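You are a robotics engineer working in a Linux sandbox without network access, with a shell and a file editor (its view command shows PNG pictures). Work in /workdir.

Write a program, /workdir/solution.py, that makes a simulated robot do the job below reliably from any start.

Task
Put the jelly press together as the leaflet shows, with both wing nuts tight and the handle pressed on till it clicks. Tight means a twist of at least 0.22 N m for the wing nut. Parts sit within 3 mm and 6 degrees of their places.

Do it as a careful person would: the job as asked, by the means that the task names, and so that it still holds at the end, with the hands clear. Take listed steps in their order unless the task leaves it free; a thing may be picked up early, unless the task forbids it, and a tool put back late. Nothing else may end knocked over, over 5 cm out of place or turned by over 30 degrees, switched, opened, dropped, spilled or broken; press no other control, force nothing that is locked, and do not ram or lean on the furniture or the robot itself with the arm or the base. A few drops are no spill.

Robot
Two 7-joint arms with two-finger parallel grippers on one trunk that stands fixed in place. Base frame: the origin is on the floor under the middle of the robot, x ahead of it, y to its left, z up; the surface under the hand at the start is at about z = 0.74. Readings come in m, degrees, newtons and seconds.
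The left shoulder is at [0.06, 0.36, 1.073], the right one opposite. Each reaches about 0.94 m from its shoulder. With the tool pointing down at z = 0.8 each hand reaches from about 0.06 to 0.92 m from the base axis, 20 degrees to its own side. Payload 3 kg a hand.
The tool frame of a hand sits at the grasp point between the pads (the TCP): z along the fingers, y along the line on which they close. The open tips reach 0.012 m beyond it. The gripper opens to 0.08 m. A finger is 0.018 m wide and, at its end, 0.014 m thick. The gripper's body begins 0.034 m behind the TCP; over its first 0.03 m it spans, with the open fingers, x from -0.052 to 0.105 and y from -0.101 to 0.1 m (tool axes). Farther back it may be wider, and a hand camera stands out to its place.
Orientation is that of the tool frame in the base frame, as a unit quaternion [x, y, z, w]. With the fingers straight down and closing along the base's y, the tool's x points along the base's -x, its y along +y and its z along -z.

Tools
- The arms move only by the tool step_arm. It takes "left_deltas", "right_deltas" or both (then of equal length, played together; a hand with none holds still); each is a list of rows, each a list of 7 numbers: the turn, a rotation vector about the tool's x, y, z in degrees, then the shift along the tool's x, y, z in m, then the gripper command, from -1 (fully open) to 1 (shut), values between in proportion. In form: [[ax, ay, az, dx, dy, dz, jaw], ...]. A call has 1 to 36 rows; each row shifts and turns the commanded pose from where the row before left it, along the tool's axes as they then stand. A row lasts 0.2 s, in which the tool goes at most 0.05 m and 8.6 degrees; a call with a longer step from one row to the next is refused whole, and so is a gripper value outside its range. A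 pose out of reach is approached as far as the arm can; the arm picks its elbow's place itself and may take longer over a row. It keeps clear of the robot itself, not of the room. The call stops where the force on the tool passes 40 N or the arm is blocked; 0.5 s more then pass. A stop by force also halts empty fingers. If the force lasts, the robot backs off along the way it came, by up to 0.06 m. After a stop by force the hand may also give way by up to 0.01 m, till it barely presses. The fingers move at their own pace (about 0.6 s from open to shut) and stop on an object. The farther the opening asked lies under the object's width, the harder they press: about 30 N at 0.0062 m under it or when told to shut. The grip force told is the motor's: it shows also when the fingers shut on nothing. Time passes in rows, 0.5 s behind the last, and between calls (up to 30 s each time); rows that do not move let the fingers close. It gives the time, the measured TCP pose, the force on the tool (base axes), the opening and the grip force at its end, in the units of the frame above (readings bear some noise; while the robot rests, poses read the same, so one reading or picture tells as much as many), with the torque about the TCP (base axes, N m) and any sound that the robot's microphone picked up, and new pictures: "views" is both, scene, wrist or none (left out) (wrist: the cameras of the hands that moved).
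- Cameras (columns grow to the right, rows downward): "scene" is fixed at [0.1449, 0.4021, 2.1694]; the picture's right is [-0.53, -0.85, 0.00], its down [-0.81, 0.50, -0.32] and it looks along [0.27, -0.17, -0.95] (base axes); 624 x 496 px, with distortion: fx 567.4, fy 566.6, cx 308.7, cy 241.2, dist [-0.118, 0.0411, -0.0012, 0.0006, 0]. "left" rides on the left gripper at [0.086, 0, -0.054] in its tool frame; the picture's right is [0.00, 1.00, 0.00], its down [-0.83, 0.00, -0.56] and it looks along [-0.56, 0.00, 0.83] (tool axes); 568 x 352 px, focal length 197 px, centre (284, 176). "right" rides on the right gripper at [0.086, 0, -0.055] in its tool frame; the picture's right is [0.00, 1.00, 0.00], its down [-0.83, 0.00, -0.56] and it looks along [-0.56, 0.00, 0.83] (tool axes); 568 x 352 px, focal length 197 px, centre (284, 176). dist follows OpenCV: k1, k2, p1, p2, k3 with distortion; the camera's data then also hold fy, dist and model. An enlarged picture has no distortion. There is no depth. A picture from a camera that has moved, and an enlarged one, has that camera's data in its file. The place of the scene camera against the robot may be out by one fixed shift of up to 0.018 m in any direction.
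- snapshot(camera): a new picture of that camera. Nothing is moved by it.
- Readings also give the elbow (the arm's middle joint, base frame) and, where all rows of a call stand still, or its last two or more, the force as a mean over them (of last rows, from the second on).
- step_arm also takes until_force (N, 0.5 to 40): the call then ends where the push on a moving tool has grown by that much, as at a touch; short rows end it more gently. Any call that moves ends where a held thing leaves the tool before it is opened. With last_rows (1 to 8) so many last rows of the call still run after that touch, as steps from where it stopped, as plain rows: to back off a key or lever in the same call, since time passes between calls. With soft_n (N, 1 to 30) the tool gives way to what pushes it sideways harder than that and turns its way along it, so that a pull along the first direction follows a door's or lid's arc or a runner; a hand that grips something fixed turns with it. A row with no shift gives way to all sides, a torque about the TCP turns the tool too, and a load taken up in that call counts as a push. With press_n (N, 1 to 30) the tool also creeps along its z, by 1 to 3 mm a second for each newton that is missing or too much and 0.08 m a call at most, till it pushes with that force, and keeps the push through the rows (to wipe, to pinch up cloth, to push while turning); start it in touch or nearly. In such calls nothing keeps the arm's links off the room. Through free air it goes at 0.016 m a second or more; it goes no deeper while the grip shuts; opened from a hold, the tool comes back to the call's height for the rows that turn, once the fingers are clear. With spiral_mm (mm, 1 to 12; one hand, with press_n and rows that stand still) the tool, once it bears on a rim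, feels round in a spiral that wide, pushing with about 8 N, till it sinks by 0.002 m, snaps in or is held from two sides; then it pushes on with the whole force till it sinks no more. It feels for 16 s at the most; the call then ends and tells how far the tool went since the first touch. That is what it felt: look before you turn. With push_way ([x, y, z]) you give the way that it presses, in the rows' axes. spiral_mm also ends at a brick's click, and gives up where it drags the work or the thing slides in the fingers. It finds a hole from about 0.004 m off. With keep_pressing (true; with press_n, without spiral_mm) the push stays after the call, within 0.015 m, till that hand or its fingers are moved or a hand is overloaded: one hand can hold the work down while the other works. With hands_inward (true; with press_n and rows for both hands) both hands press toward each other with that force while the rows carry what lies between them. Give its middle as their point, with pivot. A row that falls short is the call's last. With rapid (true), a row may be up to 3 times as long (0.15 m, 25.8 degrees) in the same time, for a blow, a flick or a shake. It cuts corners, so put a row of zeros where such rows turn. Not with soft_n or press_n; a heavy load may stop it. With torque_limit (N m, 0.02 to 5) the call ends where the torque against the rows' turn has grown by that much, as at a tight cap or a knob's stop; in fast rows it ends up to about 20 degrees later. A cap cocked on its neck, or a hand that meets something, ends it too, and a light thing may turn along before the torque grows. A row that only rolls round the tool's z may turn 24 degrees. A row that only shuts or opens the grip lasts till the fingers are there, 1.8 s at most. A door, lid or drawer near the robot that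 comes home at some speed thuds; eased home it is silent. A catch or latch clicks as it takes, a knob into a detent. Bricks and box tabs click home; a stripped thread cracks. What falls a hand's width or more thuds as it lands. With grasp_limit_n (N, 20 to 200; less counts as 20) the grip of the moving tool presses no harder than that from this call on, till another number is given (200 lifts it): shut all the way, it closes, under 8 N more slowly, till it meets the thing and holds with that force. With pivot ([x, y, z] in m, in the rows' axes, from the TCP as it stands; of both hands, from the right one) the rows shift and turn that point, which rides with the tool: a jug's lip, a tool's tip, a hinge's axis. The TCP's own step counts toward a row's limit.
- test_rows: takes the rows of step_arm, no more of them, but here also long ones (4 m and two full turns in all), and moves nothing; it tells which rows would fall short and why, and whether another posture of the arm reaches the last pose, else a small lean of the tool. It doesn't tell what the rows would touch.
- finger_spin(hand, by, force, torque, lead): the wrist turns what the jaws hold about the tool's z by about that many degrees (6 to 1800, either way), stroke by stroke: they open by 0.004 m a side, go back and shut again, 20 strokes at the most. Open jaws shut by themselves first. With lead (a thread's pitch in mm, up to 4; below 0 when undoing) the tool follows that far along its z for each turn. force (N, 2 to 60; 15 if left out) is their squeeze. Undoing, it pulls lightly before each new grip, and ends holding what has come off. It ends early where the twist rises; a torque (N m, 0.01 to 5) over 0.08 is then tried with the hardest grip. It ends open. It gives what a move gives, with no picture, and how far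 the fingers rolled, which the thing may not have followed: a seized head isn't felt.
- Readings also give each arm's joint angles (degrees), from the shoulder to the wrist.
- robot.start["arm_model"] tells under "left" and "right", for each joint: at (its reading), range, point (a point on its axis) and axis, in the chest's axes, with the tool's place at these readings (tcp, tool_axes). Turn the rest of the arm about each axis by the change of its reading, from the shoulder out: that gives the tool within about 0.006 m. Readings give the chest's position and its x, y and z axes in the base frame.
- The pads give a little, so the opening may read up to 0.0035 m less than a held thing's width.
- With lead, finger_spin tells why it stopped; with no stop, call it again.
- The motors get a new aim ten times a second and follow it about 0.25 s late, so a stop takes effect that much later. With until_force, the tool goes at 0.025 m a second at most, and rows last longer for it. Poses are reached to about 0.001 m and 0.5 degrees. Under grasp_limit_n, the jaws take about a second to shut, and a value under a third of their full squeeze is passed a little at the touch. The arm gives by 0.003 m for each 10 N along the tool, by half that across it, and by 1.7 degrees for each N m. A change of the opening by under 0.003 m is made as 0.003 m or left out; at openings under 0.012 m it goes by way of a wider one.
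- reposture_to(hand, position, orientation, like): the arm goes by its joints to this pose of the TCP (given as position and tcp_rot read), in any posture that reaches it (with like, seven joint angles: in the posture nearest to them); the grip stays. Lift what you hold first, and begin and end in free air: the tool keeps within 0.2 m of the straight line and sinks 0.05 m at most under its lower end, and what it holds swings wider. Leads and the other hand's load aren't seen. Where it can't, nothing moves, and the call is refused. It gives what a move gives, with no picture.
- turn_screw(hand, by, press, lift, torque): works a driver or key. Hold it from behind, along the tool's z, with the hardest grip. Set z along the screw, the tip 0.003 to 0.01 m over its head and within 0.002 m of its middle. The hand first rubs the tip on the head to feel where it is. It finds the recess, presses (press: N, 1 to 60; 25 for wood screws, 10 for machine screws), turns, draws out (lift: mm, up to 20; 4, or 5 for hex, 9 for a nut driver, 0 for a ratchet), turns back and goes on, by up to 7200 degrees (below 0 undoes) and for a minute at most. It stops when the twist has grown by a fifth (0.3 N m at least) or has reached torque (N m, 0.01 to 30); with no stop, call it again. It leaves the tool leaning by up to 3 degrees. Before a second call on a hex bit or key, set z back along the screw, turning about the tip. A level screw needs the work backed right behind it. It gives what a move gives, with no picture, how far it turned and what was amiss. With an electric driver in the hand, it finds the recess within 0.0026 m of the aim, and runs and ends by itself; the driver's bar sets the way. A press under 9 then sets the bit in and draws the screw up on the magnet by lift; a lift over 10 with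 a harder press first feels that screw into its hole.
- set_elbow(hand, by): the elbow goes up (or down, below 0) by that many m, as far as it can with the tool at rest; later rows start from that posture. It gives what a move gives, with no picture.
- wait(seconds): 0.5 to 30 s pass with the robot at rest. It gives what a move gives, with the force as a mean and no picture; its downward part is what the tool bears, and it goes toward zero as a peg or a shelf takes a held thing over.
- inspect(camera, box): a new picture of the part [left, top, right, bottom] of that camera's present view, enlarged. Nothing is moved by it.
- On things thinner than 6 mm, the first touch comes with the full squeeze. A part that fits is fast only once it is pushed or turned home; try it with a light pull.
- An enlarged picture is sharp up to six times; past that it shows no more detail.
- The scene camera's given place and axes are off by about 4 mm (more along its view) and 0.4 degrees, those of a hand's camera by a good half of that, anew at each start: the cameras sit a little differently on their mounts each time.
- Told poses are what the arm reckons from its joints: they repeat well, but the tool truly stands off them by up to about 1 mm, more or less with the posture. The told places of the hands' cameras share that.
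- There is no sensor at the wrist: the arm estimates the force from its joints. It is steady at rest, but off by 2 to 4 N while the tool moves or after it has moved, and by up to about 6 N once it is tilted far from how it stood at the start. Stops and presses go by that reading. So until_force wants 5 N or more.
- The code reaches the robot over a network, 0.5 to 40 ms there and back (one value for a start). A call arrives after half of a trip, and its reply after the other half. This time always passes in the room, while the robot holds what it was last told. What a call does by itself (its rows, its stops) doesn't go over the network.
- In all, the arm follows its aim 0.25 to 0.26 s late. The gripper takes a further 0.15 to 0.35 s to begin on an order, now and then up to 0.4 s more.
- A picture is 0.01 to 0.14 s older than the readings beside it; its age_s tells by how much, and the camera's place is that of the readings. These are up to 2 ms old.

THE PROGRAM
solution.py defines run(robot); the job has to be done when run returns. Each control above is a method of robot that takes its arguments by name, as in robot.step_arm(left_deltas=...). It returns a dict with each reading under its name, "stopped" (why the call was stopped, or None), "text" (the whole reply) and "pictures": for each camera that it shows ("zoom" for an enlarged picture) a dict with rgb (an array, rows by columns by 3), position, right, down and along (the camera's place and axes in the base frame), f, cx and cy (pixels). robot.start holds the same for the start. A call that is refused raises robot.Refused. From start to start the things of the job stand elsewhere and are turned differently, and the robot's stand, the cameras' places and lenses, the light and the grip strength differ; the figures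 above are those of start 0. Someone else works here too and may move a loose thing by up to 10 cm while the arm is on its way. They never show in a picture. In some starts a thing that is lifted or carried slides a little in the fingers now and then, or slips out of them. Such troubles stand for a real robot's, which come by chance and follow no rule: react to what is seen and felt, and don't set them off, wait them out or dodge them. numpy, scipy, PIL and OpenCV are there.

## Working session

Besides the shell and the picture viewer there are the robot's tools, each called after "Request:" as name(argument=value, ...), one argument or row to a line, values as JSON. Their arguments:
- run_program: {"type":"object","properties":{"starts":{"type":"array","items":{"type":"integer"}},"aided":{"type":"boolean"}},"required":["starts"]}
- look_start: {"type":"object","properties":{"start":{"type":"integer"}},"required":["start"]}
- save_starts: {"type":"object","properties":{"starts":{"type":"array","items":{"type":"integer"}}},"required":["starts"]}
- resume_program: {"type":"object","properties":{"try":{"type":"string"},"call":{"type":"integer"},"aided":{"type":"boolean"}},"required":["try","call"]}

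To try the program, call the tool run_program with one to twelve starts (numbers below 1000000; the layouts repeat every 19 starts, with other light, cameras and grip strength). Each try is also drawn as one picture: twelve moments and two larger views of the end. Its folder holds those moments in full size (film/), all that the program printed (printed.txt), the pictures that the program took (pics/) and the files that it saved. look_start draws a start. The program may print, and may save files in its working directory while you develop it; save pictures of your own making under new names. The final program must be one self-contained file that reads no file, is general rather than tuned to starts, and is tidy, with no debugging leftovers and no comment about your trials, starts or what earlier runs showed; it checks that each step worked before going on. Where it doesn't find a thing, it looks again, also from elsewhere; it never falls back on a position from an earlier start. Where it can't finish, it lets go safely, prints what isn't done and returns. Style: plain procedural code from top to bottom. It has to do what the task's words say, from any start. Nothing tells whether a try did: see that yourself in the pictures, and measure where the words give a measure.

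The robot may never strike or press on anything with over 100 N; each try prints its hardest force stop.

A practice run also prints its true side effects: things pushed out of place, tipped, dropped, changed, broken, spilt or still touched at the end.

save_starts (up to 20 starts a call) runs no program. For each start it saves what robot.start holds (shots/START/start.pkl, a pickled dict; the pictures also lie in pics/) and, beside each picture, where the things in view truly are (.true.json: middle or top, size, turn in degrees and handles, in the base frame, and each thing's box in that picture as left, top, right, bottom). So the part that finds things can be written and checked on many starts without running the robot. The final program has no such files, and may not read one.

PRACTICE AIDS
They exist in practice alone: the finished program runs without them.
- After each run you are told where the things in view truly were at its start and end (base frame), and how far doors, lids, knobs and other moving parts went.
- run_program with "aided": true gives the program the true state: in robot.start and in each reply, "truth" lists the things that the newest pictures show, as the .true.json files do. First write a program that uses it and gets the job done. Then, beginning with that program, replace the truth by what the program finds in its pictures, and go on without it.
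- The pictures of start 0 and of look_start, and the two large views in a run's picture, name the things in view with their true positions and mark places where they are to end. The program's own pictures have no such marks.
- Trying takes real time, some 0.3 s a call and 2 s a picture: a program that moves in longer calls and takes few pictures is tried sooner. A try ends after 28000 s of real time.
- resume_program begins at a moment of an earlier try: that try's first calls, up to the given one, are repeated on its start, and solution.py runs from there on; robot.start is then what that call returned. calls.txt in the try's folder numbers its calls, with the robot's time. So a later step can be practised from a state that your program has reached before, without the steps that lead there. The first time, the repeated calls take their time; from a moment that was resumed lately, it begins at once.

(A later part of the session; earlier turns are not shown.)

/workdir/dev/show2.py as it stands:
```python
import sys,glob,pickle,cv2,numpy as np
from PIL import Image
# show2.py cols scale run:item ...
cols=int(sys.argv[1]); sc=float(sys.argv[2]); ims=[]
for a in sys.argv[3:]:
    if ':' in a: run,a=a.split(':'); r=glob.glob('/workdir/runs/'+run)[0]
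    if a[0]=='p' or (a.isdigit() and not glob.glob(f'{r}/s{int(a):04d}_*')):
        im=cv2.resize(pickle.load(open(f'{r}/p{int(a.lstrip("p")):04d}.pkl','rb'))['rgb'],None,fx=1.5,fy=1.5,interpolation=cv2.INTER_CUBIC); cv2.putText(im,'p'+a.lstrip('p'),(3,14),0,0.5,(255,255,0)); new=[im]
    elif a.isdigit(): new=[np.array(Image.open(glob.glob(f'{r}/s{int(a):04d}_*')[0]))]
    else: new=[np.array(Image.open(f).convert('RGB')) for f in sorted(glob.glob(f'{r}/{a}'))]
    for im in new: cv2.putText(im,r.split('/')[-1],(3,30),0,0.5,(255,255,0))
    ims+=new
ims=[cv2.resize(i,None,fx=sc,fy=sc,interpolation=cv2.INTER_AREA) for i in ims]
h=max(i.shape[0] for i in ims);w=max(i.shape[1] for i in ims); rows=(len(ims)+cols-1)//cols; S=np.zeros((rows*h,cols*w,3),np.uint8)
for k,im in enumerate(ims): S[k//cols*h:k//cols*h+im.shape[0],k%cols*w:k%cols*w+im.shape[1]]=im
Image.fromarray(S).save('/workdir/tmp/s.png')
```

```bash
cd /workdir; for s in 0 4 10 11 13 14 15 18 3; do echo == $s; sed -n '/PLAN beam/,/PLAN nut/p' runs/029_start$s/log.txt | grep "PLAN\|down\|place\|SETB" | cut -c1-130; done; grep -h -B6 "refused" runs/029_start{0,3,10,14}/log.txt | cut -c1-130;  grep -m3 -B6 "refused" runs/029_start17/log.txt | cut -c1-130
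```

```text
== 0
 331 PLAN beam 5.58 right 9.00 1.27 True [0.6986 -0.3148 0.8388 h48 t135]
 344 SETBACK a move was refused: it found no way there; nothing moved
 351 PLAN beam 13.55 right 9.00 1.27 False [0.3298 -0.6202 1.1506 h135 t180]
 356 PLAN beam 13.19 right 9.00 1.27 False [0.5489 -0.4115 0.9474 h-121 t135]
 363   down (-0.5 -0.1 -0.4 0.3 -0.0 0.0) (2.6 1.8 0.7)
 365 PLAN beam 5.61 right 9.00 1.27 True [0.5500 -0.4100 0.8268 h-30 t135]
 381   place 0.96 (1.8 -1.1 1.4 -0.0 0.0 -0.3)
 383   down (0.2 0.1 -0.1 -0.3 0.0 0.2) (0.7 1.4 4.9)
 386   place 0.96 (-0.1 0.1 -0.6 -0.0 0.0 -0.1)
 386 PLAN nut 17.69 left 41.60 2.00 False [0.8588 0.5544 0.7569 h78 t140]
== 4
 288 PLAN beam 17.24 right 28.00 6.06 True [0.8549 -0.2902 0.7601 h27 t176]
 295 PLAN beam 11.75 right 28.00 4.52 True [0.8246 -0.3059 0.7571 h-153 t164]
 300 PLAN beam 22.46 right 16.00 4.14 False [0.8332 -0.2726 0.7619 h-64 t163]
 317   down (-0.3 0.6 1.0 -0.0 0.1 -0.1) (-1.9 1.5 -3.2)
 319 PLAN beam 7.15 right 28.00 2.27 True [0.6640 -0.1893 0.7570 h90 t135]
 335   place 0.93 (-0.9 0.8 0.6 0.0 0.0 0.2)
 338   place 0.95 (0.4 -0.6 0.7 0.0 -0.0 -0.1)
 340   down (0.2 -0.0 -0.1 -0.1 -0.0 0.0) (2.1 -0.9 0.5)
 343   place 0.96 (0.2 0.6 -1.2 -0.0 0.0 -0.1)
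 343 PLAN nut 13.70 left 41.60 1.39 False [0.5072 0.4975 0.7566 h124 t154]
== 10
 355 PLAN beam 7.56 right 28.00 2.27 True [0.5320 -0.5101 0.7582 h106 t137]
 372   place 0.86 (1.3 0.6 1.0 -0.0 -0.0 1.0)
 375   place 0.93 (-1.4 -0.2 1.8 0.0 0.0 -0.9)
 377   down (-0.4 0.2 -0.3 -0.0 0.0 -0.3) (-0.4 0.1 0.1)
 380   place 0.97 (-0.3 -0.0 -0.3 0.0 -0.0 -0.1)
 380 PLAN nut 15.15 right 41.60 1.39 False [0.3759 0.2610 0.7566 h172 t154]
== 11
 317 PLAN beam 23.44 right 16.00 4.14 False [0.6577 -0.2078 0.7623 h-163 t163]
 336   down (0.2 -0.2 0.9 0.3 -0.0 -0.2) (0.1 -0.4 0.2)
 338 PLAN beam 8.08 right 28.00 2.27 True [0.8743 -0.4231 0.7570 h60 t135]
 354   place 0.93 (-0.4 -1.4 1.0 0.0 0.0 0.5)
 357   place 0.98 (-0.2 -0.2 0.2 0.0 0.0 0.3)
 359   down (-0.1 1.1 -0.9 0.2 -0.2 -0.3) (1.0 -2.2 2.1)
 362   place 0.96 (0.4 -0.4 -0.9 -0.0 0.0 -0.4)
 362 PLAN nut 15.25 right 41.60 1.39 False [0.6560 -0.3945 0.7567 h-98 t155]
== 13
 284 PLAN beam 2.32 right 9.00 0.00 True [0.4314 -0.4032 0.8241 h92 t179]
 299   place 0.95 (-2.8 0.1 0.8 -0.1 0.1 0.3)
 302   place 0.95 (-0.2 0.6 0.9 -0.0 0.1 -0.2)
 304   down (0.1 -0.6 0.1 -0.1 0.2 0.1) (0.1 -0.8 1.5)
 307   place 0.94 (0.3 -0.4 -0.2 -0.0 0.1 0.1)
 307 PLAN nut 14.53 left 41.60 1.39 False [0.5835 0.5869 0.7569 h-105 t156]
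== 14
 311 PLAN beam 6.38 right 28.00 2.27 True [0.5701 -0.3990 0.7615 h135 t140]
 328   place 0.94 (0.9 -1.1 0.4 0.0 -0.0 -0.8)
 331   place 0.98 (-0.3 -0.2 0.2 0.0 -0.0 0.1)
 333   down (-0.5 0.2 -0.3 0.1 -0.2 -0.2) (1.4 -0.3 4.0)
 336   place 0.97 (-0.1 -0.1 -0.0 0.0 -0.0 0.1)
 336 PLAN nut 14.85 right 41.60 1.39 False [0.6836 -0.1746 0.7570 h139 t156]
== 15
 350 PLAN beam 0.93 right 9.00 0.00 True [0.5661 -0.4898 0.8241 h89 t179]
 365   place 0.94 (-1.4 1.0 0.3 -0.1 0.0 0.5)
 368   place 0.91 (-0.1 -0.2 0.2 -0.1 -0.0 0.0)
 370   down (-0.5 -0.0 0.2 0.0 -0.2 0.1) (-1.1 1.4 -0.9)
 373   place 0.95 (-0.1 0.1 -0.3 -0.1 0.0 0.0)
 373 PLAN nut 15.03 right 41.60 1.39 False [0.5432 0.2377 0.7566 h148 t154]
== 18
 315 PLAN beam 0.93 right 9.00 0.00 True [0.6671 -0.5298 0.8242 h-110 t178]
 330   place 0.94 (0.2 -1.3 0.5 0.0 0.1 -0.4)
 333   place 0.92 (0.1 -0.1 0.6 0.0 0.0 0.0)
 335   down (-0.3 -0.0 -0.2 0.0 0.2 -0.0) (-0.6 -0.6 1.3)
 338   place 0.94 (0.2 0.2 -0.2 -0.0 0.0 -0.0)
 338 PLAN nut 14.38 left 41.60 1.39 False [0.7583 0.2652 0.7566 h137 t154]
== 3
 317 PLAN beam 0.82 right 9.00 0.00 True [0.6303 -0.4864 0.8252 h99 t179]
 332   place 0.94 (-0.5 0.5 -0.5 -0.0 -0.0 0.7)
 335   place 0.96 (0.0 0.3 0.1 -0.0 -0.0 -0.0)
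 337   down (-0.3 0.6 0.0 -0.2 -0.3 0.2) (0.5 1.5 0.8)
 340   place 0.93 (0.0 -0.3 -0.1 -0.0 -0.0 0.0)
 340 PLAN nut 19.21 left 41.60 3.00 False [0.6068 0.4973 0.7564 h96 t139]
 331   place 0.83 (-0.1 0.1 0.6 0.1 -0.1 -0.1)
 331   seated 0.80 (0.0 1.2 2.4 -0.8 -0.1 -0.8)
 331 PLAN beam 5.58 right 9.00 1.27 True [0.6986 -0.3148 0.8388 h48 t135]
 337 look_at beam 1.53 0.89 (-2.9 -1.2 0.4 0.2 0.4 -0.0)
 340   between 0.92 (-0.1 0.3 0.1 -0.0 0.1 -0.1)
 341 gripped beam 9.00 8.90 (0.6 -1.1 0.6 -0.1 0.1 0.4)
 344 SETBACK a move was refused: it found no way there; nothing moved
--
 457 look_at nut 1.39 0.63 (0.7 -1.9 -2.2 -5.6 -1.3 25.8)
 457   again 1.80 0.97 (2.9 -6.7 0.1 -33.2 -9.7 15.8)
 457 PLAN nut 43.10 right 29.56 9.68 False [0.7772 -0.0717 0.7571 h115 t150]
 462 look_at nut 1.79 0.97 (0.1 -0.4 0.2 -0.1 -0.1 -0.0)
 465   between 0.89 (-0.0 -0.1 -0.5 -0.3 0.5 0.6)
 466 gripped nut 29.56 16.40 (-0.1 0.7 -0.7 -0.2 -0.1 0.2)
 468 SETBACK a move was refused: it found no way there; nothing moved
--
 380   place 0.97 (-0.3 -0.0 -0.3 0.0 -0.0 -0.1)
 380   seated 0.98 (-0.3 -0.3 0.3 -0.6 0.0 0.3)
 380 PLAN nut 15.15 right 41.60 1.39 False [0.3759 0.2610 0.7566 h172 t154]
 385 look_at nut 1.76 0.91 (0.8 0.7 0.6 -1.9 -0.9 -0.3)
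 388   between 0.75 (0.6 0.6 1.1 1.8 0.5 -0.2)
 389 gripped nut 41.60 41.10 (-0.4 -0.4 -0.0 0.1 -0.3 0.2)
 392 SETBACK a move was refused: it found no way there; nothing moved
--
  20 search handle 1.71 0.97 [0.6659 -0.0512 0.7400 h63 t0]
  20 search nut 1.33 0.99 [0.6029 0.3217 0.7543 h-91 t124]
  21   zoomed 1.72 0.96 [0.6042 0.3222 0.7490 h-89 t90]
  21 search nut 1.30 0.96 [0.6932 -0.1807 0.7543 h-121 t124]
  22   zoomed 1.67 0.94 [0.6904 -0.1851 0.7489 h-133 t89]
  22 PLAN cup 1.63 right 54.00 0.14 True [0.3098 0.2827 0.7799 h-106 t165]
  24 SETBACK a move was refused: it found no way there; nothing moved
 230   place 0.95 (-1.0 0.2 -0.3 -0.0 -0.0 -0.3)
 231   above (-0.3 -0.5 -0.1 0.1 0.2 -0.0)
 232   down (0.1 0.3 0.3 0.1 0.2 -0.1) (-1.8 2.4 4.6)
 235   place 0.96 (0.2 -0.3 -0.2 -0.0 -0.0 -0.1)
 235   seated 0.93 (0.1 0.2 0.2 -0.2 0.0 0.0)
 235 PLAN stave 1.77 left 8.00 0.14 True [0.3142 -0.3677 0.8383 h91 t165]
 237 SETBACK a move was refused: it found no way there; nothing moved
 251 PLAN stave 2.91 left 8.00 0.00 True [0.3150 -0.3640 0.8363 h-89 t180]
 255 SETBACK a move was refused: it found no way there; nothing moved
 268 PLAN stave 3.17 left 8.00 0.00 True [0.3150 -0.3640 0.8363 h91 t180]
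 272 SETBACK a move was refused: it found no way there; nothing moved
```

```bash
cd /workdir; python dev/show2.py 3 0.75 029_start8:428 441 461 029_start10:234 271 029_start8:324; grep -n "efused\|found no way" runs/029_start17/calls.txt | head -5; grep -n "reposture" runs/029_start17/calls.txt | sed -n '60,64p' | cut -c1-400
```

```text
277:277 410.0 s reposture_to
280:280 413.8 s reposture_to
281:281 415.8 s reposture_to
282:282 417.8 s reposture_to
284:284 420.6 s reposture_to
```

View /workdir/tmp/s.png

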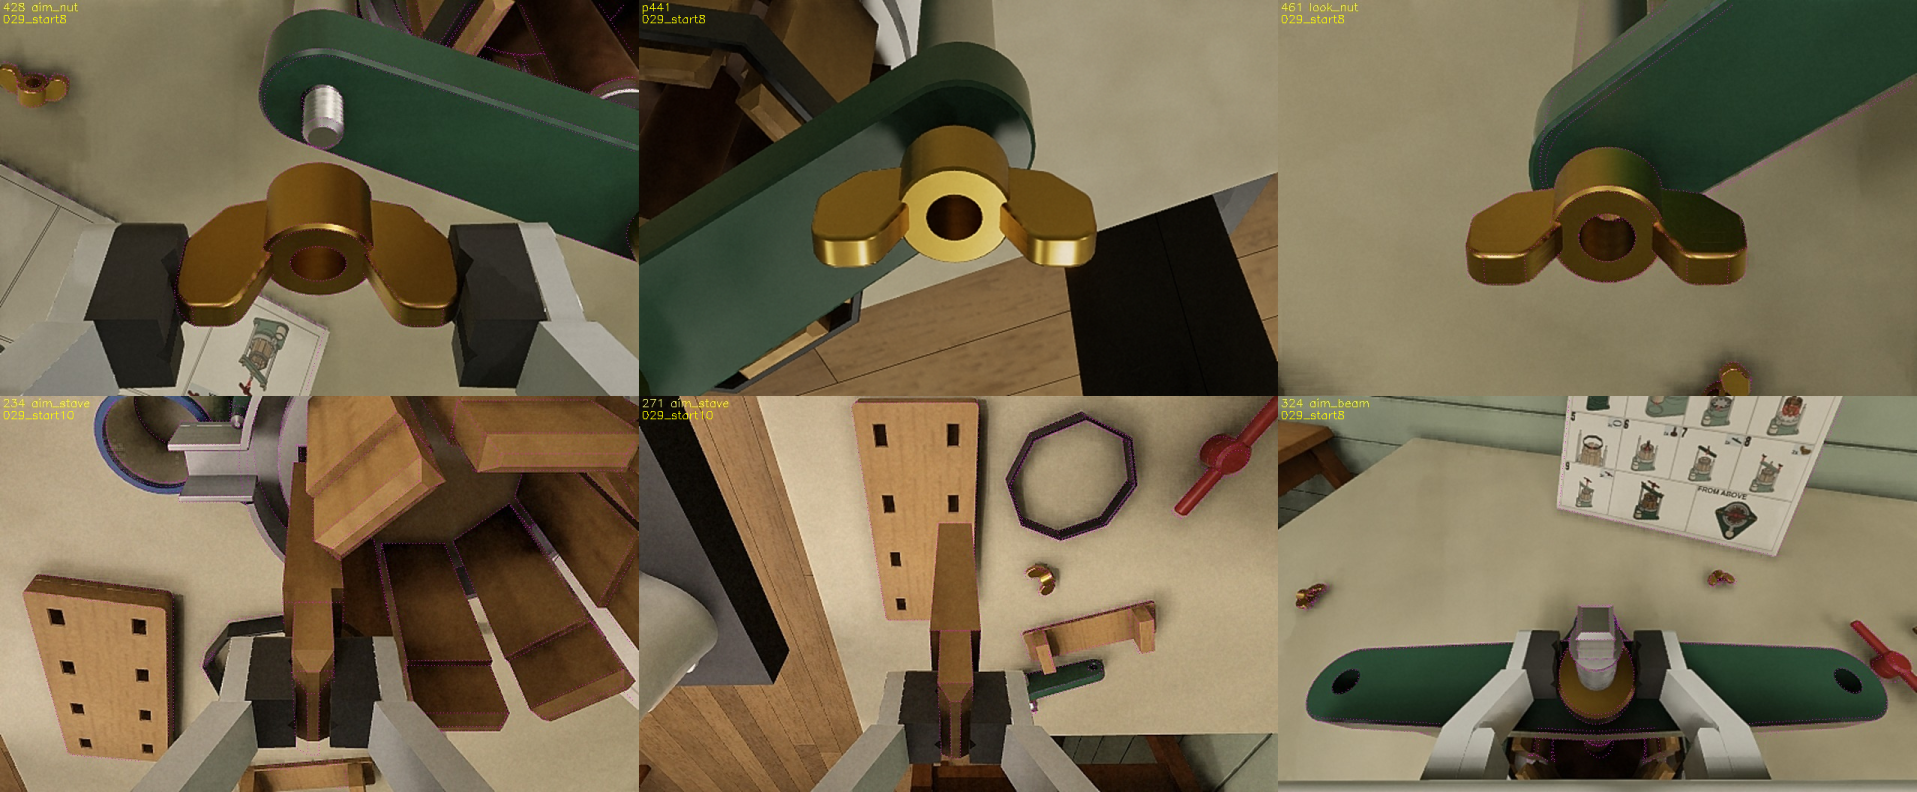

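```bash
cd /workdir && ls && wc -l parts/*.py && cat parts/a_head.py parts/b_shapes.py
```

```text
build.py
dev
parts
pics
runs
shots
solution.py
start0
tmp
  145 parts/a_head.py
  109 parts/b_shapes.py
   64 parts/c_arm.py
  137 parts/d_see.py
  164 parts/e_find.py
  109 parts/f_kinds.py
  101 parts/g_room.py
  102 parts/h_move.py
  156 parts/i_look.py
  154 parts/j_plan.py
  243 parts/k_work.py
  114 parts/l_steps.py
 1598 total
"""Puts the jelly press together: cup, pan, staves, hoop, ram, beam, wing nuts, handle."""
import copy
import itertools
import math
from types import SimpleNamespace

import cv2
import numpy as np
from scipy.spatial import ConvexHull
from scipy.spatial.transform import Rotation

MM = 0.001
TABLE = 0.74


# ---------------------------------------------------------------- poses (4 x 4 matrices)

def shift(x=0.0, y=0.0, z=0.0):
    pose = np.eye(4)
    pose[:3, 3] = x, y, z
    return pose


def turn(x=0.0, y=0.0, z=0.0):
    """A turn by a rotation vector in degrees."""
    pose = np.eye(4)
    pose[:3, :3] = cv2.Rodrigues(np.radians([x, y, z]))[0]
    return pose


def frame(position, axes):
    """The pose at a position whose axes are nearest to the columns given."""
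    left, _, right = np.linalg.svd(axes)
    pose = shift(*position)
    pose[:3, :3] = left @ right
    return pose


def inverse(pose):
    result = np.eye(4)
    result[:3, :3] = pose[:3, :3].T
    result[:3, 3] = -pose[:3, :3].T @ pose[:3, 3]
    return result


def apply(pose, points):
    return np.asarray(points) @ pose[:3, :3].T + pose[:3, 3]


def carried(poses, points):
    """Where some points of a frame are at many poses of it."""
    return points @ poses[:, :3, :3].transpose(0, 2, 1) + poses[:, None, :3, 3]


def to_pose(twist):
    """The pose of six numbers: shift in m, rotation vector in degrees."""
    return shift(*twist[:3]) @ turn(*twist[3:])


def to_twist(pose):
    return np.r_[pose[:3, 3], np.degrees(Rotation.from_matrix(pose[:3, :3]).as_rotvec())]


def apart(first, second):
    """Distance (m) and angle (degrees) between two poses."""
    twist = to_twist(inverse(first) @ second)
    return np.linalg.norm(twist[:3]), np.linalg.norm(twist[3:])


def heading(vector):
    return math.degrees(math.atan2(vector[1], vector[0]))


def tilt(pose):
    """How far the z axis of a pose leans from straight up, in degrees."""
    return math.degrees(math.acos(np.clip(pose[2, 2], -1, 1)))


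# ---------------------------------------------------------------- shapes (sizes in mm)

def loft(rings, colour, pose=np.eye(4), hollow=False):
    """A solid through rings of equally many corners. A hollow one joins its last ring to its first."""
    rings = np.array(rings, float)
    count, corners = rings.shape[:2]
    index = np.arange(count * corners).reshape(count, corners)
    lower = index if hollow else index[:-1]
    upper = np.roll(index, -1, 0)[:len(lower)]
    lower_next, upper_next = np.roll(lower, -1, 1), np.roll(upper, -1, 1)
    faces = [np.stack(face, -1).reshape(-1, 3) for face in ((lower, lower_next, upper_next), (lower, upper_next, upper))]
    if not hollow:
        fan = np.array([[0, k, k + 1] for k in range(1, corners - 1)])
        faces += [index[0][fan[:, ::-1]], index[-1][fan]]
    return apply(pose, rings.reshape(-1, 3) * MM), np.vstack(faces), colour


def circle(radius, x=0.0, y=0.0, sides=48):
    angles = (np.arange(sides) + 0.5) * 2 * np.pi / sides
    return np.c_[x + radius * np.cos(angles), y + radius * np.sin(angles)]


def ring_at(outline, z):
    return np.c_[outline, np.full(len(outline), z)]


def lathe(profile, colour, pose=np.eye(4), sides=48, hollow=False):
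    """A round solid of (radius, height) pairs."""
    return loft([ring_at(circle(radius, sides=sides), z) for radius, z in profile], colour, pose, hollow)


def block(profile, colour, pose=np.eye(4), hollow=False):
    """A square-edged solid of (half length, half width, height) triples."""
    return loft([[(x, -y, z), (x, y, z), (-x, y, z), (-x, -y, z)] for x, y, z in profile], colour, pose, hollow)


def slab(discs, profile, colour, pose=np.eye(4)):
    """A plate round some (radius, x, y) discs, of (inset, height) pairs."""
    def outline(inset):
        return np.vstack([circle(radius - inset, x, y, 40) for radius, x, y in discs])
    corners = ConvexHull(outline(0)).vertices
    return loft([ring_at(outline(inset)[corners], z) for inset, z in profile], colour, pose)


def mesh(*solids):
    """Joins solids, and lists the edges that can show in a picture with the faces on both their sides."""
    starts = np.cumsum([0] + [len(solid[0]) for solid in solids])
    points = np.vstack([solid[0] for solid in solids])
    faces = np.vstack([solid[1] + start for solid, start in zip(solids, starts)])
    colours = np.concatenate([np.broadcast_to(solid[2], len(solid[1])) for solid in solids])
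    normals = np.cross(points[faces[:, 1]] - points[faces[:, 0]], points[faces[:, 2]] - points[faces[:, 0]])
    areas = np.linalg.norm(normals, axis=1) / 2
    normals /= 2 * areas[:, None] + 1e-18
    sides = np.sort(np.stack([faces, np.roll(faces, -1, 1)], -1).reshape(-1, 2), 1)
    order = np.lexsort(sides.T)
    edges, beside = sides[order[::2]], (order // 3).reshape(-1, 2)
    bend = np.sum(normals[beside[:, 0]] * normals[beside[:, 1]], 1)
    real = bend < 0.9999
    return SimpleNamespace(points=points, faces=faces, colours=colours, normals=normals, areas=areas,
                           edges=edges[real], beside=beside[real], sharp=bend[real] < 0.85)


def skin(shape, spacing):
    """Points scattered over the faces of a shape."""
    random, count = np.random.default_rng(0), int(shape.areas.sum() / spacing ** 2)
    faces = shape.faces[random.choice(len(shape.faces), count, p=shape.areas / shape.areas.sum())]
    return np.sum(random.dirichlet([1, 1, 1], (count, 1)).transpose(0, 2, 1) * shape.points[faces], 1)


def base_shape():
    """Origin under the platform's middle, x along the posts, the cup's seat toward -y."""
    solids = [slab([(25, 95, 0), (25, -95, 0), (38, 0, -118), (72, 0, 0)], [(0, 0), (0, 9), (1, 10)], "green"),
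              lathe([(31.8, 10), (31.8, 16), (29.5, 16), (27.5, 14), (27.5, 10)], "green", shift(y=-0.118), hollow=True),
              lathe([(40, 10), (40, 56)], "green", sides=24),
              lathe([(83, 56), (83, 62.5), (81.5, 64)], "green", sides=72)]
    for side in (-1, 1):
        post = shift(side * 0.095)
        solids += [lathe([(14, 10), (14, 20), (10, 24)], "green", post, 24),
                   lathe([(8, 24), (8, 198)], "steel", post, 24),
                   lathe([(3.9, 198), (3.9, 223), (2.9, 224)], "steel", post, 24)]
        solids += [lathe([(3, 64), (3, 72), (0.8, 75)], "steel", shift(side * x, y), 12)
                   for x, y in ((0.0171, -0.077), (0.0559, 0.0559))]
    return mesh(*solids)


def cup_shape():
    return mesh(lathe([(27, 0), (27, 42), (23.7, 42), (23.7, 3)], "cream", hollow=True), lathe([(26, 0.5), (26, 3)], "cream"),
                lathe([(27, 42), (27, 46), (23.7, 46), (23.7, 42)], "blue", hollow=True))


def pan_shape():
    """The spout points to -y."""
    solids = [lathe([(75, 0), (75, 24), (72, 24), (72, 4)], "grey", sides=72, hollow=True),
              lathe([(73, 0.5), (73, 4)], "grey", sides=24),
              lathe([(61, 4), (61, 15), (60, 16), (53, 13.7)], "grey", sides=72),
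              block([(11.7, 14.5, 0), (11.7, 14.5, 4)], "grey", shift(y=-0.0875))]
    solids += [block([(1.5, 14.5, 0), (1.5, 14.5, 22)], "grey", shift(x, -0.0875)) for x in (-0.0117, 0.0117)]
    solids += [block([(5.9, 9.9, 16), (4.3, 8.3, 14.4)], "grey", turn(z=angle) @ shift(0.047), hollow=True)
               for angle in range(0, 360, 45)]
    return mesh(*solids)


def stave_shape():
    """Origin on top of the tenon, x through the thickness."""
    return mesh(block([(3, 7, -11), (4, 8, -10), (4, 8, 0)], "wood"),
                block([(6.8, 14.5, 0), (6.8, 14.5, 64)], "wood"),
                block([(4, 14.5, 64), (4, 14.5, 81.2), (1.2, 11.7, 84)], "wood"))


def hoop_shape():
    profile = [(54.6, 0), (54.6, 16), (52.6, 16), (51.6, 15), (51.6, 1), (52.6, 0)]
    return mesh(lathe([(flat / math.cos(math.pi / 8), z) for flat, z in profile], "black", sides=8, hollow=True))


def ram_shape():
    return mesh(lathe([(39, 0), (39, 11), (38, 12)], "brown"), lathe([(12, 12), (12, 92)], "brown", sides=32),
                lathe([(12, 92), (12, 95), (11, 96)], "steel", sides=32))


def beam_shape():
    """Origin on the underside, x along the beam."""
    def outline(inset):
        angles = np.radians(np.linspace(-87.6, 87.6, 13))
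        half = np.vstack([np.c_[95 + (13 - inset) * np.cos(angles), (13 - inset) * np.sin(angles)], [0, 17 - inset]])
        return np.vstack([half, -half])
    return mesh(loft([ring_at(outline(0), 0), ring_at(outline(0), 15), ring_at(outline(1), 16)], "green"),
                *[lathe([(4.3, -0.05), (4.3, 16.05)], "green", shift(x), 24) for x in (-0.095, 0.095)],
                lathe([(14, 16), (14, 25.5), (13, 26.5)], "brass", sides=32),
                lathe([(6.35, -18), (6.35, 50.5), (7.5, 50.6), (7.5, 51.5)], "steel", sides=32),
                block([(4.5, 4.5, 51.5), (4.5, 4.5, 63.8), (3.3, 3.3, 65)], "steel"))


def nut_shape():
    """The wings lie along x."""
    wing = np.array([(6.8, 1.8), (15.1, 3.8), (20.7, 10.4), (20.8, 19.2), (17.9, 21.6), (11.9, 21.2), (6.9, 12.4)])
    return mesh(lathe([(9, 0), (9, 12.2), (8.3, 12.9), (4.35, 12.9), (4.35, 0)], "brass", sides=32, hollow=True),
                *[loft([ring_at(wing, -2.6), ring_at(wing, 2.6)], "brass", turn(z=angle) @ turn(x=90)) for angle in (0, 180)])


def handle_shape():
    """The bar lies along x."""
    return mesh(lathe([(14, 0), (14, 25), (11, 28)], "red", sides=32),
                lathe([(4.9, -58), (6.4, -56.5), (6.4, 56.5), (4.9, 58)], "red", shift(z=0.02) @ turn(y=90), 24))


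def board(x, y, corner, height):
    return slab([(corner, a * (x - corner), b * (y - corner)) for a in (-1, 1) for b in (-1, 1)], [(0, 0), (0, height)], "wood")


def rack_shape():
    return mesh(board(50.5, 118, 5.6, 18))


def rest_shape():
    return mesh(board(80, 28, 4, 4), *[block([(8, 28, 4), (8, 28, 30)], "wood", shift(x)) for x in (-0.06, 0.06)])


def leaflet_shape():
    """A tent card that faces -x, with the origin in the middle of its front edge."""
    return mesh(loft([[(142 * up, -210, 263 * up), (241 - 98 * up, -210, 263 * up), (241 - 98 * up, 210, 263 * up),
                       (142 * up, 210, 263 * up)] for up in np.linspace(0, 1, 45)], "paper"))


def hand_shape(width):
    """What of the hand its own camera sees, a little too large."""
    inner = width / 2 / MM
    finger = [[(x, inner + near, z), (x, inner + far, z), (-x, inner + far, z), (-x, inner + near, z)]
              for x, near, far, z in ((13, 9, 30, -36), (12, 8, 27, -24), (10, 4, 15, -7), (10, -0.7, 15, -6.5), (10, -0.7, 15, 12))]
    return mesh(loft(finger, "hand"), loft(finger, "hand", turn(z=180)), block([(21, 101, -100), (21, 101, -32)], "hand"))


def pad_lines():
    """The edges of the open black pads that stand out against the fingers and the room."""
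    lines = np.array([[(8.5, 41.5, 10.1), (8.5, 47, 10.1)], [(8.5, 49.2, 7), (8.5, 49.2, -4.2)],
                      [(-8.5, 42.3, -5.15), (-8.5, 46, -5.15)], [(7.5, 47.95, -5.15), (-7.5, 47.95, -5.15)]])
    return np.vstack([lines, lines * [1, -1, 1]]) * MM
```

```bash
cd /workdir && cat parts/c_arm.py parts/g_room.py parts/h_move.py
```

```text
# ---------------------------------------------------------------- the arms

DOWN = turn(y=180)


def make_arm(start, side):
    """The kinematic chain of one arm, in the base frame."""
    model = start["arm_model"][side]
    chest = shift(*start["chest position"])
    chest[:3, :3] = np.array(start["chest axes"]).T
    axes = np.array(model["axis"]) / np.linalg.norm(model["axis"], axis=1, keepdims=True)
    screws = np.zeros((7, 4, 4))
    screws[:, :3, :3] = np.cross(np.eye(3), axes[:, None])
    screws[:, :3, 3] = np.cross(model["point"], axes)
    limits = np.array(model["range"]) + [8, -8]
    limits[6] += [-5, 5]
    limits[3, 0] = 40  # short of the stretched elbow
    limits[5, 0] = 8  # short of the stretched wrist
    sign = 1 if side == "left" else -1
    return SimpleNamespace(side=side, sign=sign, chest=chest, axes=axes, screws=screws, limits=limits,
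                           points=np.array(model["point"]), zero=np.array(model["at"]),
                           tool=frame(model["tcp"], np.array(model["tool_axes"]).T), shoulder=apply(chest, model["point"][0]),
                           park=shift(0.33, 0.62 * sign, 1.15) @ turn(z=45 * sign) @ DOWN,
                           lens=None, mount=np.eye(4), calibrated=False, white=None,
                           aim=None, jaw=-1.0, load=None, grasp=None, grip=None, origin=None)


def chain(arm, angles):
    """Tool poses, joint places and joint axes for rows of joint angles."""
    link = np.tile(arm.chest, (len(angles), 1, 1))
    points, axes = [], []
    for k, screw in enumerate(arm.screws):
        points.append(link[:, :3, :3] @ arm.points[k] + link[:, :3, 3])
        axes.append(link[:, :3, :3] @ arm.axes[k])
        change = np.radians(angles[:, k] - arm.zero[k])[:, None, None]
        link = link @ (np.eye(4) + np.sin(change) * screw + (1 - np.cos(change)) * (screw @ screw))
    return link @ arm.tool, np.stack(points, 1), np.stack(axes, 1)


def solve(arm, goals, seeds=None):
    """Joint angles with the elbow up that come nearest to some tool poses, and which of them get there."""
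    if seeds is None:
        out = goals[:, :3, 3] - 0.2 * goals[:, :3, 2] - arm.shoulder
        swing = np.degrees(np.arctan2(out[:, 1], out[:, 0]))
        yaw = np.degrees(np.arctan2(-goals[:, 0, 1] - goals[:, 1, 0], goals[:, 1, 1] - goals[:, 0, 0]))
        seeds = np.tile([0.0, 15, 0, 110, 0, 65, 0], (len(goals), 1))
        seeds[:, 0] = -arm.sign * swing
        seeds[:, 6] = (arm.sign * (yaw - swing) + 225) % 360 - 225
    angles = np.array(seeds, float)
    for step in range(30):
        tools, points, axes = chain(arm, angles)
        spin = Rotation.from_matrix(goals[:, :3, :3] @ tools[:, :3, :3].transpose(0, 2, 1)).as_rotvec()
        error = np.c_[goals[:, :3, 3] - tools[:, :3, 3], 0.3 * spin][..., None]
        rates = np.concatenate([np.cross(axes, tools[:, None, :3, 3] - points), 0.3 * axes], 2)
        pull = np.zeros((len(goals), 7, 1))
        pull[:, 2, 0] = -np.radians(angles[:, 2]) * 0.5 * (step < 12)
        back = rates.transpose(0, 2, 1)
        change = pull + rates @ np.linalg.solve(back @ rates + 0.001 * np.eye(6), error - back @ pull)
        change = np.degrees(change[..., 0])
        change /= np.maximum(1, np.abs(change).max(1, keepdims=True) / 20)
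        angles = np.clip(angles + change, *arm.limits.T)
    return angles, (np.linalg.norm(error[..., 0], axis=1) < 0.001) & (np.abs(angles[:, 2]) < 50)


# ---------------------------------------------------------------- keeping clear of things

CELL = 0.002
MAP_CORNER = np.array([-0.1, -1.0])


def box_points(low, high, spacing):
    """Points all over the faces of a box (mm)."""
    lines = [np.linspace(a, b, math.ceil((b - a) / spacing) + 1) for a, b in zip(low, high)]
    points = np.stack(np.meshgrid(*lines), -1).reshape(-1, 3)
    return points[((points == low) | (points == high)).any(1)] * MM


BODY = np.vstack([box_points(low, high, 14) for low, high in (
    ((-23, -102, -62), (23, 102, -34)), ((-33, -102, -105), (33, 102, -62)), ((-53, -14, -85), (-23, 14, -47)),
    ((75, -13, -78), (111, 13, -45)), ((33, -13, -115), (100, 13, -65)), ((-48, -48, -200), (48, 48, -105)))])
FINGER = np.vstack([box_points((-x, near, back), (x, far, front), 6)
                    for x, near, far, back, front in ((9.5, 0, 14.5, -7, 12), (11, 2, 21, -18, -7), (13, 6, 28, -34, -18))])


def finger_points(opening):
    points = FINGER + [0, opening / 2, 0]
    return np.vstack([points, points * [1, -1, 1]])


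def height_maps(job, without=None):
    """How high the table, the things on it and the arms' feet reach, with all of them widened by some mm."""
    heights = np.full((1000, 750), TABLE, np.float32)
    cover = triangles([thing for thing in job.things if thing is not without and thing.pose is not None])
    corners = np.round((cover[..., :2] - MAP_CORNER) / CELL * 16).astype(np.int32)
    tops = cover[..., 2].max(1)
    for k in np.argsort(tops):
        cv2.fillConvexPoly(heights, corners[k], float(tops[k]), cv2.LINE_8, 4)
    for arm in job.arms:
        cv2.circle(heights, ((arm.shoulder[:2] - MAP_CORNER) / CELL).astype(int).tolist(), 45, 1.2, -1)
    maps = {0: heights}
    for before, margin in zip((0, 2, 4, 6, 20, 40), (2, 4, 6, 20, 40, 60)):
        size = margin - before + 1
        heights = maps[margin] = cv2.dilate(heights, cv2.getStructuringElement(cv2.MORPH_ELLIPSE, (size, size)))
    return maps


def headroom(heights, points):
    """How far the lowest of each row of points is over a height map."""
    cells = np.clip(np.round((points[..., :2] - MAP_CORNER) / CELL).astype(int), 0, np.array(heights.shape[::-1]) - 1)
    return (points[..., 2] - heights[cells[..., 1], cells[..., 0]]).min(-1)


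def arm_room(maps, arm, angles):
    """How far the wrist and the forearm are over everything. The forearm bulges toward the other arm."""
    tools, joints, axes = chain(arm, angles)
    along, inward = axes[:, 4], axes[:, 5] * -arm.sign * np.sign(arm.axes[5, 1])
    along = along * np.sign(np.sum(along * (joints[:, 5] - joints[:, 3]), 1, keepdims=True))

    def balls(*places):
        return np.stack([joints[:, 5] - back * along + aside * inward for back, aside in places], 1)

    thick = np.concatenate([balls((0, 0), (0, 0.04), (0, 0.08), (0.18, 0.045), (0.23, 0), (0.28, 0), (0.33, 0)),
                            carried(tools, np.array([[0, 0, -0.2], [0, 0, -0.25]]))], 1)
    return np.minimum(headroom(maps[60], thick) - 0.06, headroom(maps[40], balls((0.06, 0.09), (0.1, 0.085), (0.14, 0.075))) - 0.05)


def bulk(arm):
    """Points on the hand and on what it holds, in the tool frame."""
    points = [BODY, finger_points(0.04 * (1 - arm.jaw))]
    if arm.load:
        corners = arm.load.kind.shape.points / MM
        points.append(apply(arm.grip, box_points(corners.min(0), corners.max(0), 20)))
    return np.vstack(points)


def raised(pose, points, level):
    """A pose lifted till all its points are over a level."""
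    return shift(z=max(0, level - apply(pose, points)[:, 2].min())) @ pose


def route(job, arm, goal):
    """The joint angles of stops on a way through free air, from straight over the hand to straight over a goal."""
    maps, points, here = height_maps(job, arm.load), bulk(arm), tool_pose(job, arm)
    levels = np.arange(0.86, 1.11, 0.03)
    seeds = job.now[arm.side + "_joint angles"], solve(arm, goal[None])[0][0]
    ends = []
    for pose, seed in zip((here, goal), seeds):
        angles, reached = solve(arm, np.array([raised(pose, points, level) for level in levels]), [seed] * len(levels))
        ends.append(angles[reached])
    pairs = sorted(np.ndindex(len(ends[0]), len(ends[1])), key=lambda pair: sum(pair) + max(pair))
    for detour in (False, True):
        for first, last in pairs:
            stops = [ends[0][first], (ends[0][first] + ends[1][last]) / 2, ends[1][last]]
            if detour:
                middle = raised(chain(arm, stops[1][None])[0][0], points, 1.1)
                out = middle[:2, 3] - arm.shoulder[:2]
                middle[:2, 3] = arm.shoulder[:2] + 0.5 * out / np.linalg.norm(out)
                stops[1] = solve(arm, middle[None], stops[1][None])[0][0]
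            path = np.vstack([np.linspace(a, b, 2 + int(np.abs(a - b).max() / 2)) for a, b in zip(stops, stops[1:])])
            swept = carried(chain(arm, path)[0], points)
            if swept[..., 2].min() > 0.85 and min(headroom(maps[20], swept).min(), arm_room(maps, arm, path).min()) > 0.015:
                return stops if detour or np.abs(stops[0] - stops[2])[:6].max() > 45 else stops[::2]
    raise Setback(f"the {arm.side} arm has no free way")


# ---------------------------------------------------------------- moving

class Setback(Exception):
    """Something didn't work and has to be looked at again."""


def tool_pose(job, arm):
    return frame(job.now[arm.side + "_position"], Rotation.from_quat(job.now[arm.side + "_tcp_rot"]).as_matrix())


def opening(job, arm):
    return job.now[arm.side + "_width"]


def command(job, arm, control, **arguments):
    """Calls a control that moves an arm, and keeps track of what its hand holds."""
    try:
        job.now.update(control(**arguments))
    except job.robot.Refused as refusal:
        raise Setback(f"a move was refused: {refusal}")
    trace(job, arm, control, arguments)  #DEV
    job.sounds += [line for line in job.now["text"].splitlines() if line.startswith("heard")]
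    if arm.load:
        arm.load.pose = tool_pose(job, arm) @ arm.grip
        if opening(job, arm) < 0.001:
            lost, arm.load, arm.aim = arm.load, None, None
            lost.pose, lost.host = arm.origin  # the first place to look for it
            raise Setback(f"the {lost.kind.name} slipped out of the fingers")
    return job.now["stopped"]


def play(job, arm, rows, **options):
    return command(job, arm, job.robot.step_arm, **{arm.side + "_deltas": rows}, views="none", **options)


def slide_to(job, arm, goal, step=0.03, **options):
    """Moves the tool straight to a pose. Gives the reason if it was stopped."""
    here = tool_pose(job, arm)
    if arm.aim is not None:  # rows go on from the last aim, round which the readings scatter
        here = arm.aim @ to_pose(to_twist(inverse(arm.aim) @ here) / 3)
    way = to_twist(inverse(here) @ goal)
    count = min(36, math.ceil(max(np.linalg.norm(way[:3]) / step, np.linalg.norm(way[3:]) / 7, 1)))
    rows = [[*way[3:] / count, *apply(turn(*-way[3:] * k / count), way[:3] / count), arm.jaw] for k in range(count)]
    stop = play(job, arm, np.array(rows).tolist(), **options)
    arm.aim = None if stop or apart(tool_pose(job, arm), goal)[0] > 0.004 else goal
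    return stop


def go_to(job, arm, goal, step=0.03, **options):
    if slide_to(job, arm, goal, step, **options) or apart(tool_pose(job, arm), goal)[0] > 0.008:
        raise Setback(f"the {arm.side} hand didn't get through")


def rise(job, arm, height, step=0.02):
    go_to(job, arm, shift(z=height) @ tool_pose(job, arm), step)


def wrist_angle(job, arm):
    """How far the last joint is from the middle of its range, counted about the tool's z."""
    return (job.now[arm.side + "_joint angles"][6] - arm.limits[6].mean()) * round(arm.axes[6] @ arm.tool[:3, 2])


def roll(job, arm, angle, step=20, **options):
    """Turns the tool about its z. Gives the reason if it was stopped."""
    count = math.ceil(abs(angle) / step + 0.001)
    stop = play(job, arm, [[0, 0, angle / count, 0, 0, 0, arm.jaw]] * count, **options)
    arm.aim = None if stop or arm.aim is None else arm.aim @ turn(z=angle)
    return stop


def set_jaws(job, arm, width):
    arm.jaw = float(np.clip(1 - width / 0.04, -1, 1))
    play(job, arm, [[0, 0, 0, 0, 0, 0, arm.jaw]])


def swing_to(job, arm, angles):
    pose, arm.aim = chain(arm, angles[None])[0][0], None
    if command(job, arm, job.robot.reposture_to, hand=arm.side, position=pose[:3, 3].tolist(), like=angles.tolist(),
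               orientation=Rotation.from_matrix(pose[:3, :3]).as_quat().tolist()):
        raise Setback(f"the {arm.side} arm was stopped on its way")


def travel(job, arm, goal, down=True):
    """Goes up, across and down to a pose, with the other arm out of the way."""
    for other in job.arms:
        if other is not arm and apart(tool_pose(job, other), other.park)[0] > 0.03:
            travel_alone(job, other, other.park, True)
    job.goal = goal
    travel_alone(job, arm, goal, down)


def travel_alone(job, arm, goal, down):
    first, *stops = route(job, arm, goal)
    height = chain(arm, first[None])[0][0, 2, 3] - tool_pose(job, arm)[2, 3]
    if height > 0.004:
        rise(job, arm, height)
    for angles in stops:
        swing_to(job, arm, angles)
    if down and apart(tool_pose(job, arm), goal)[0] > 0.004:
        go_to(job, arm, goal)
```

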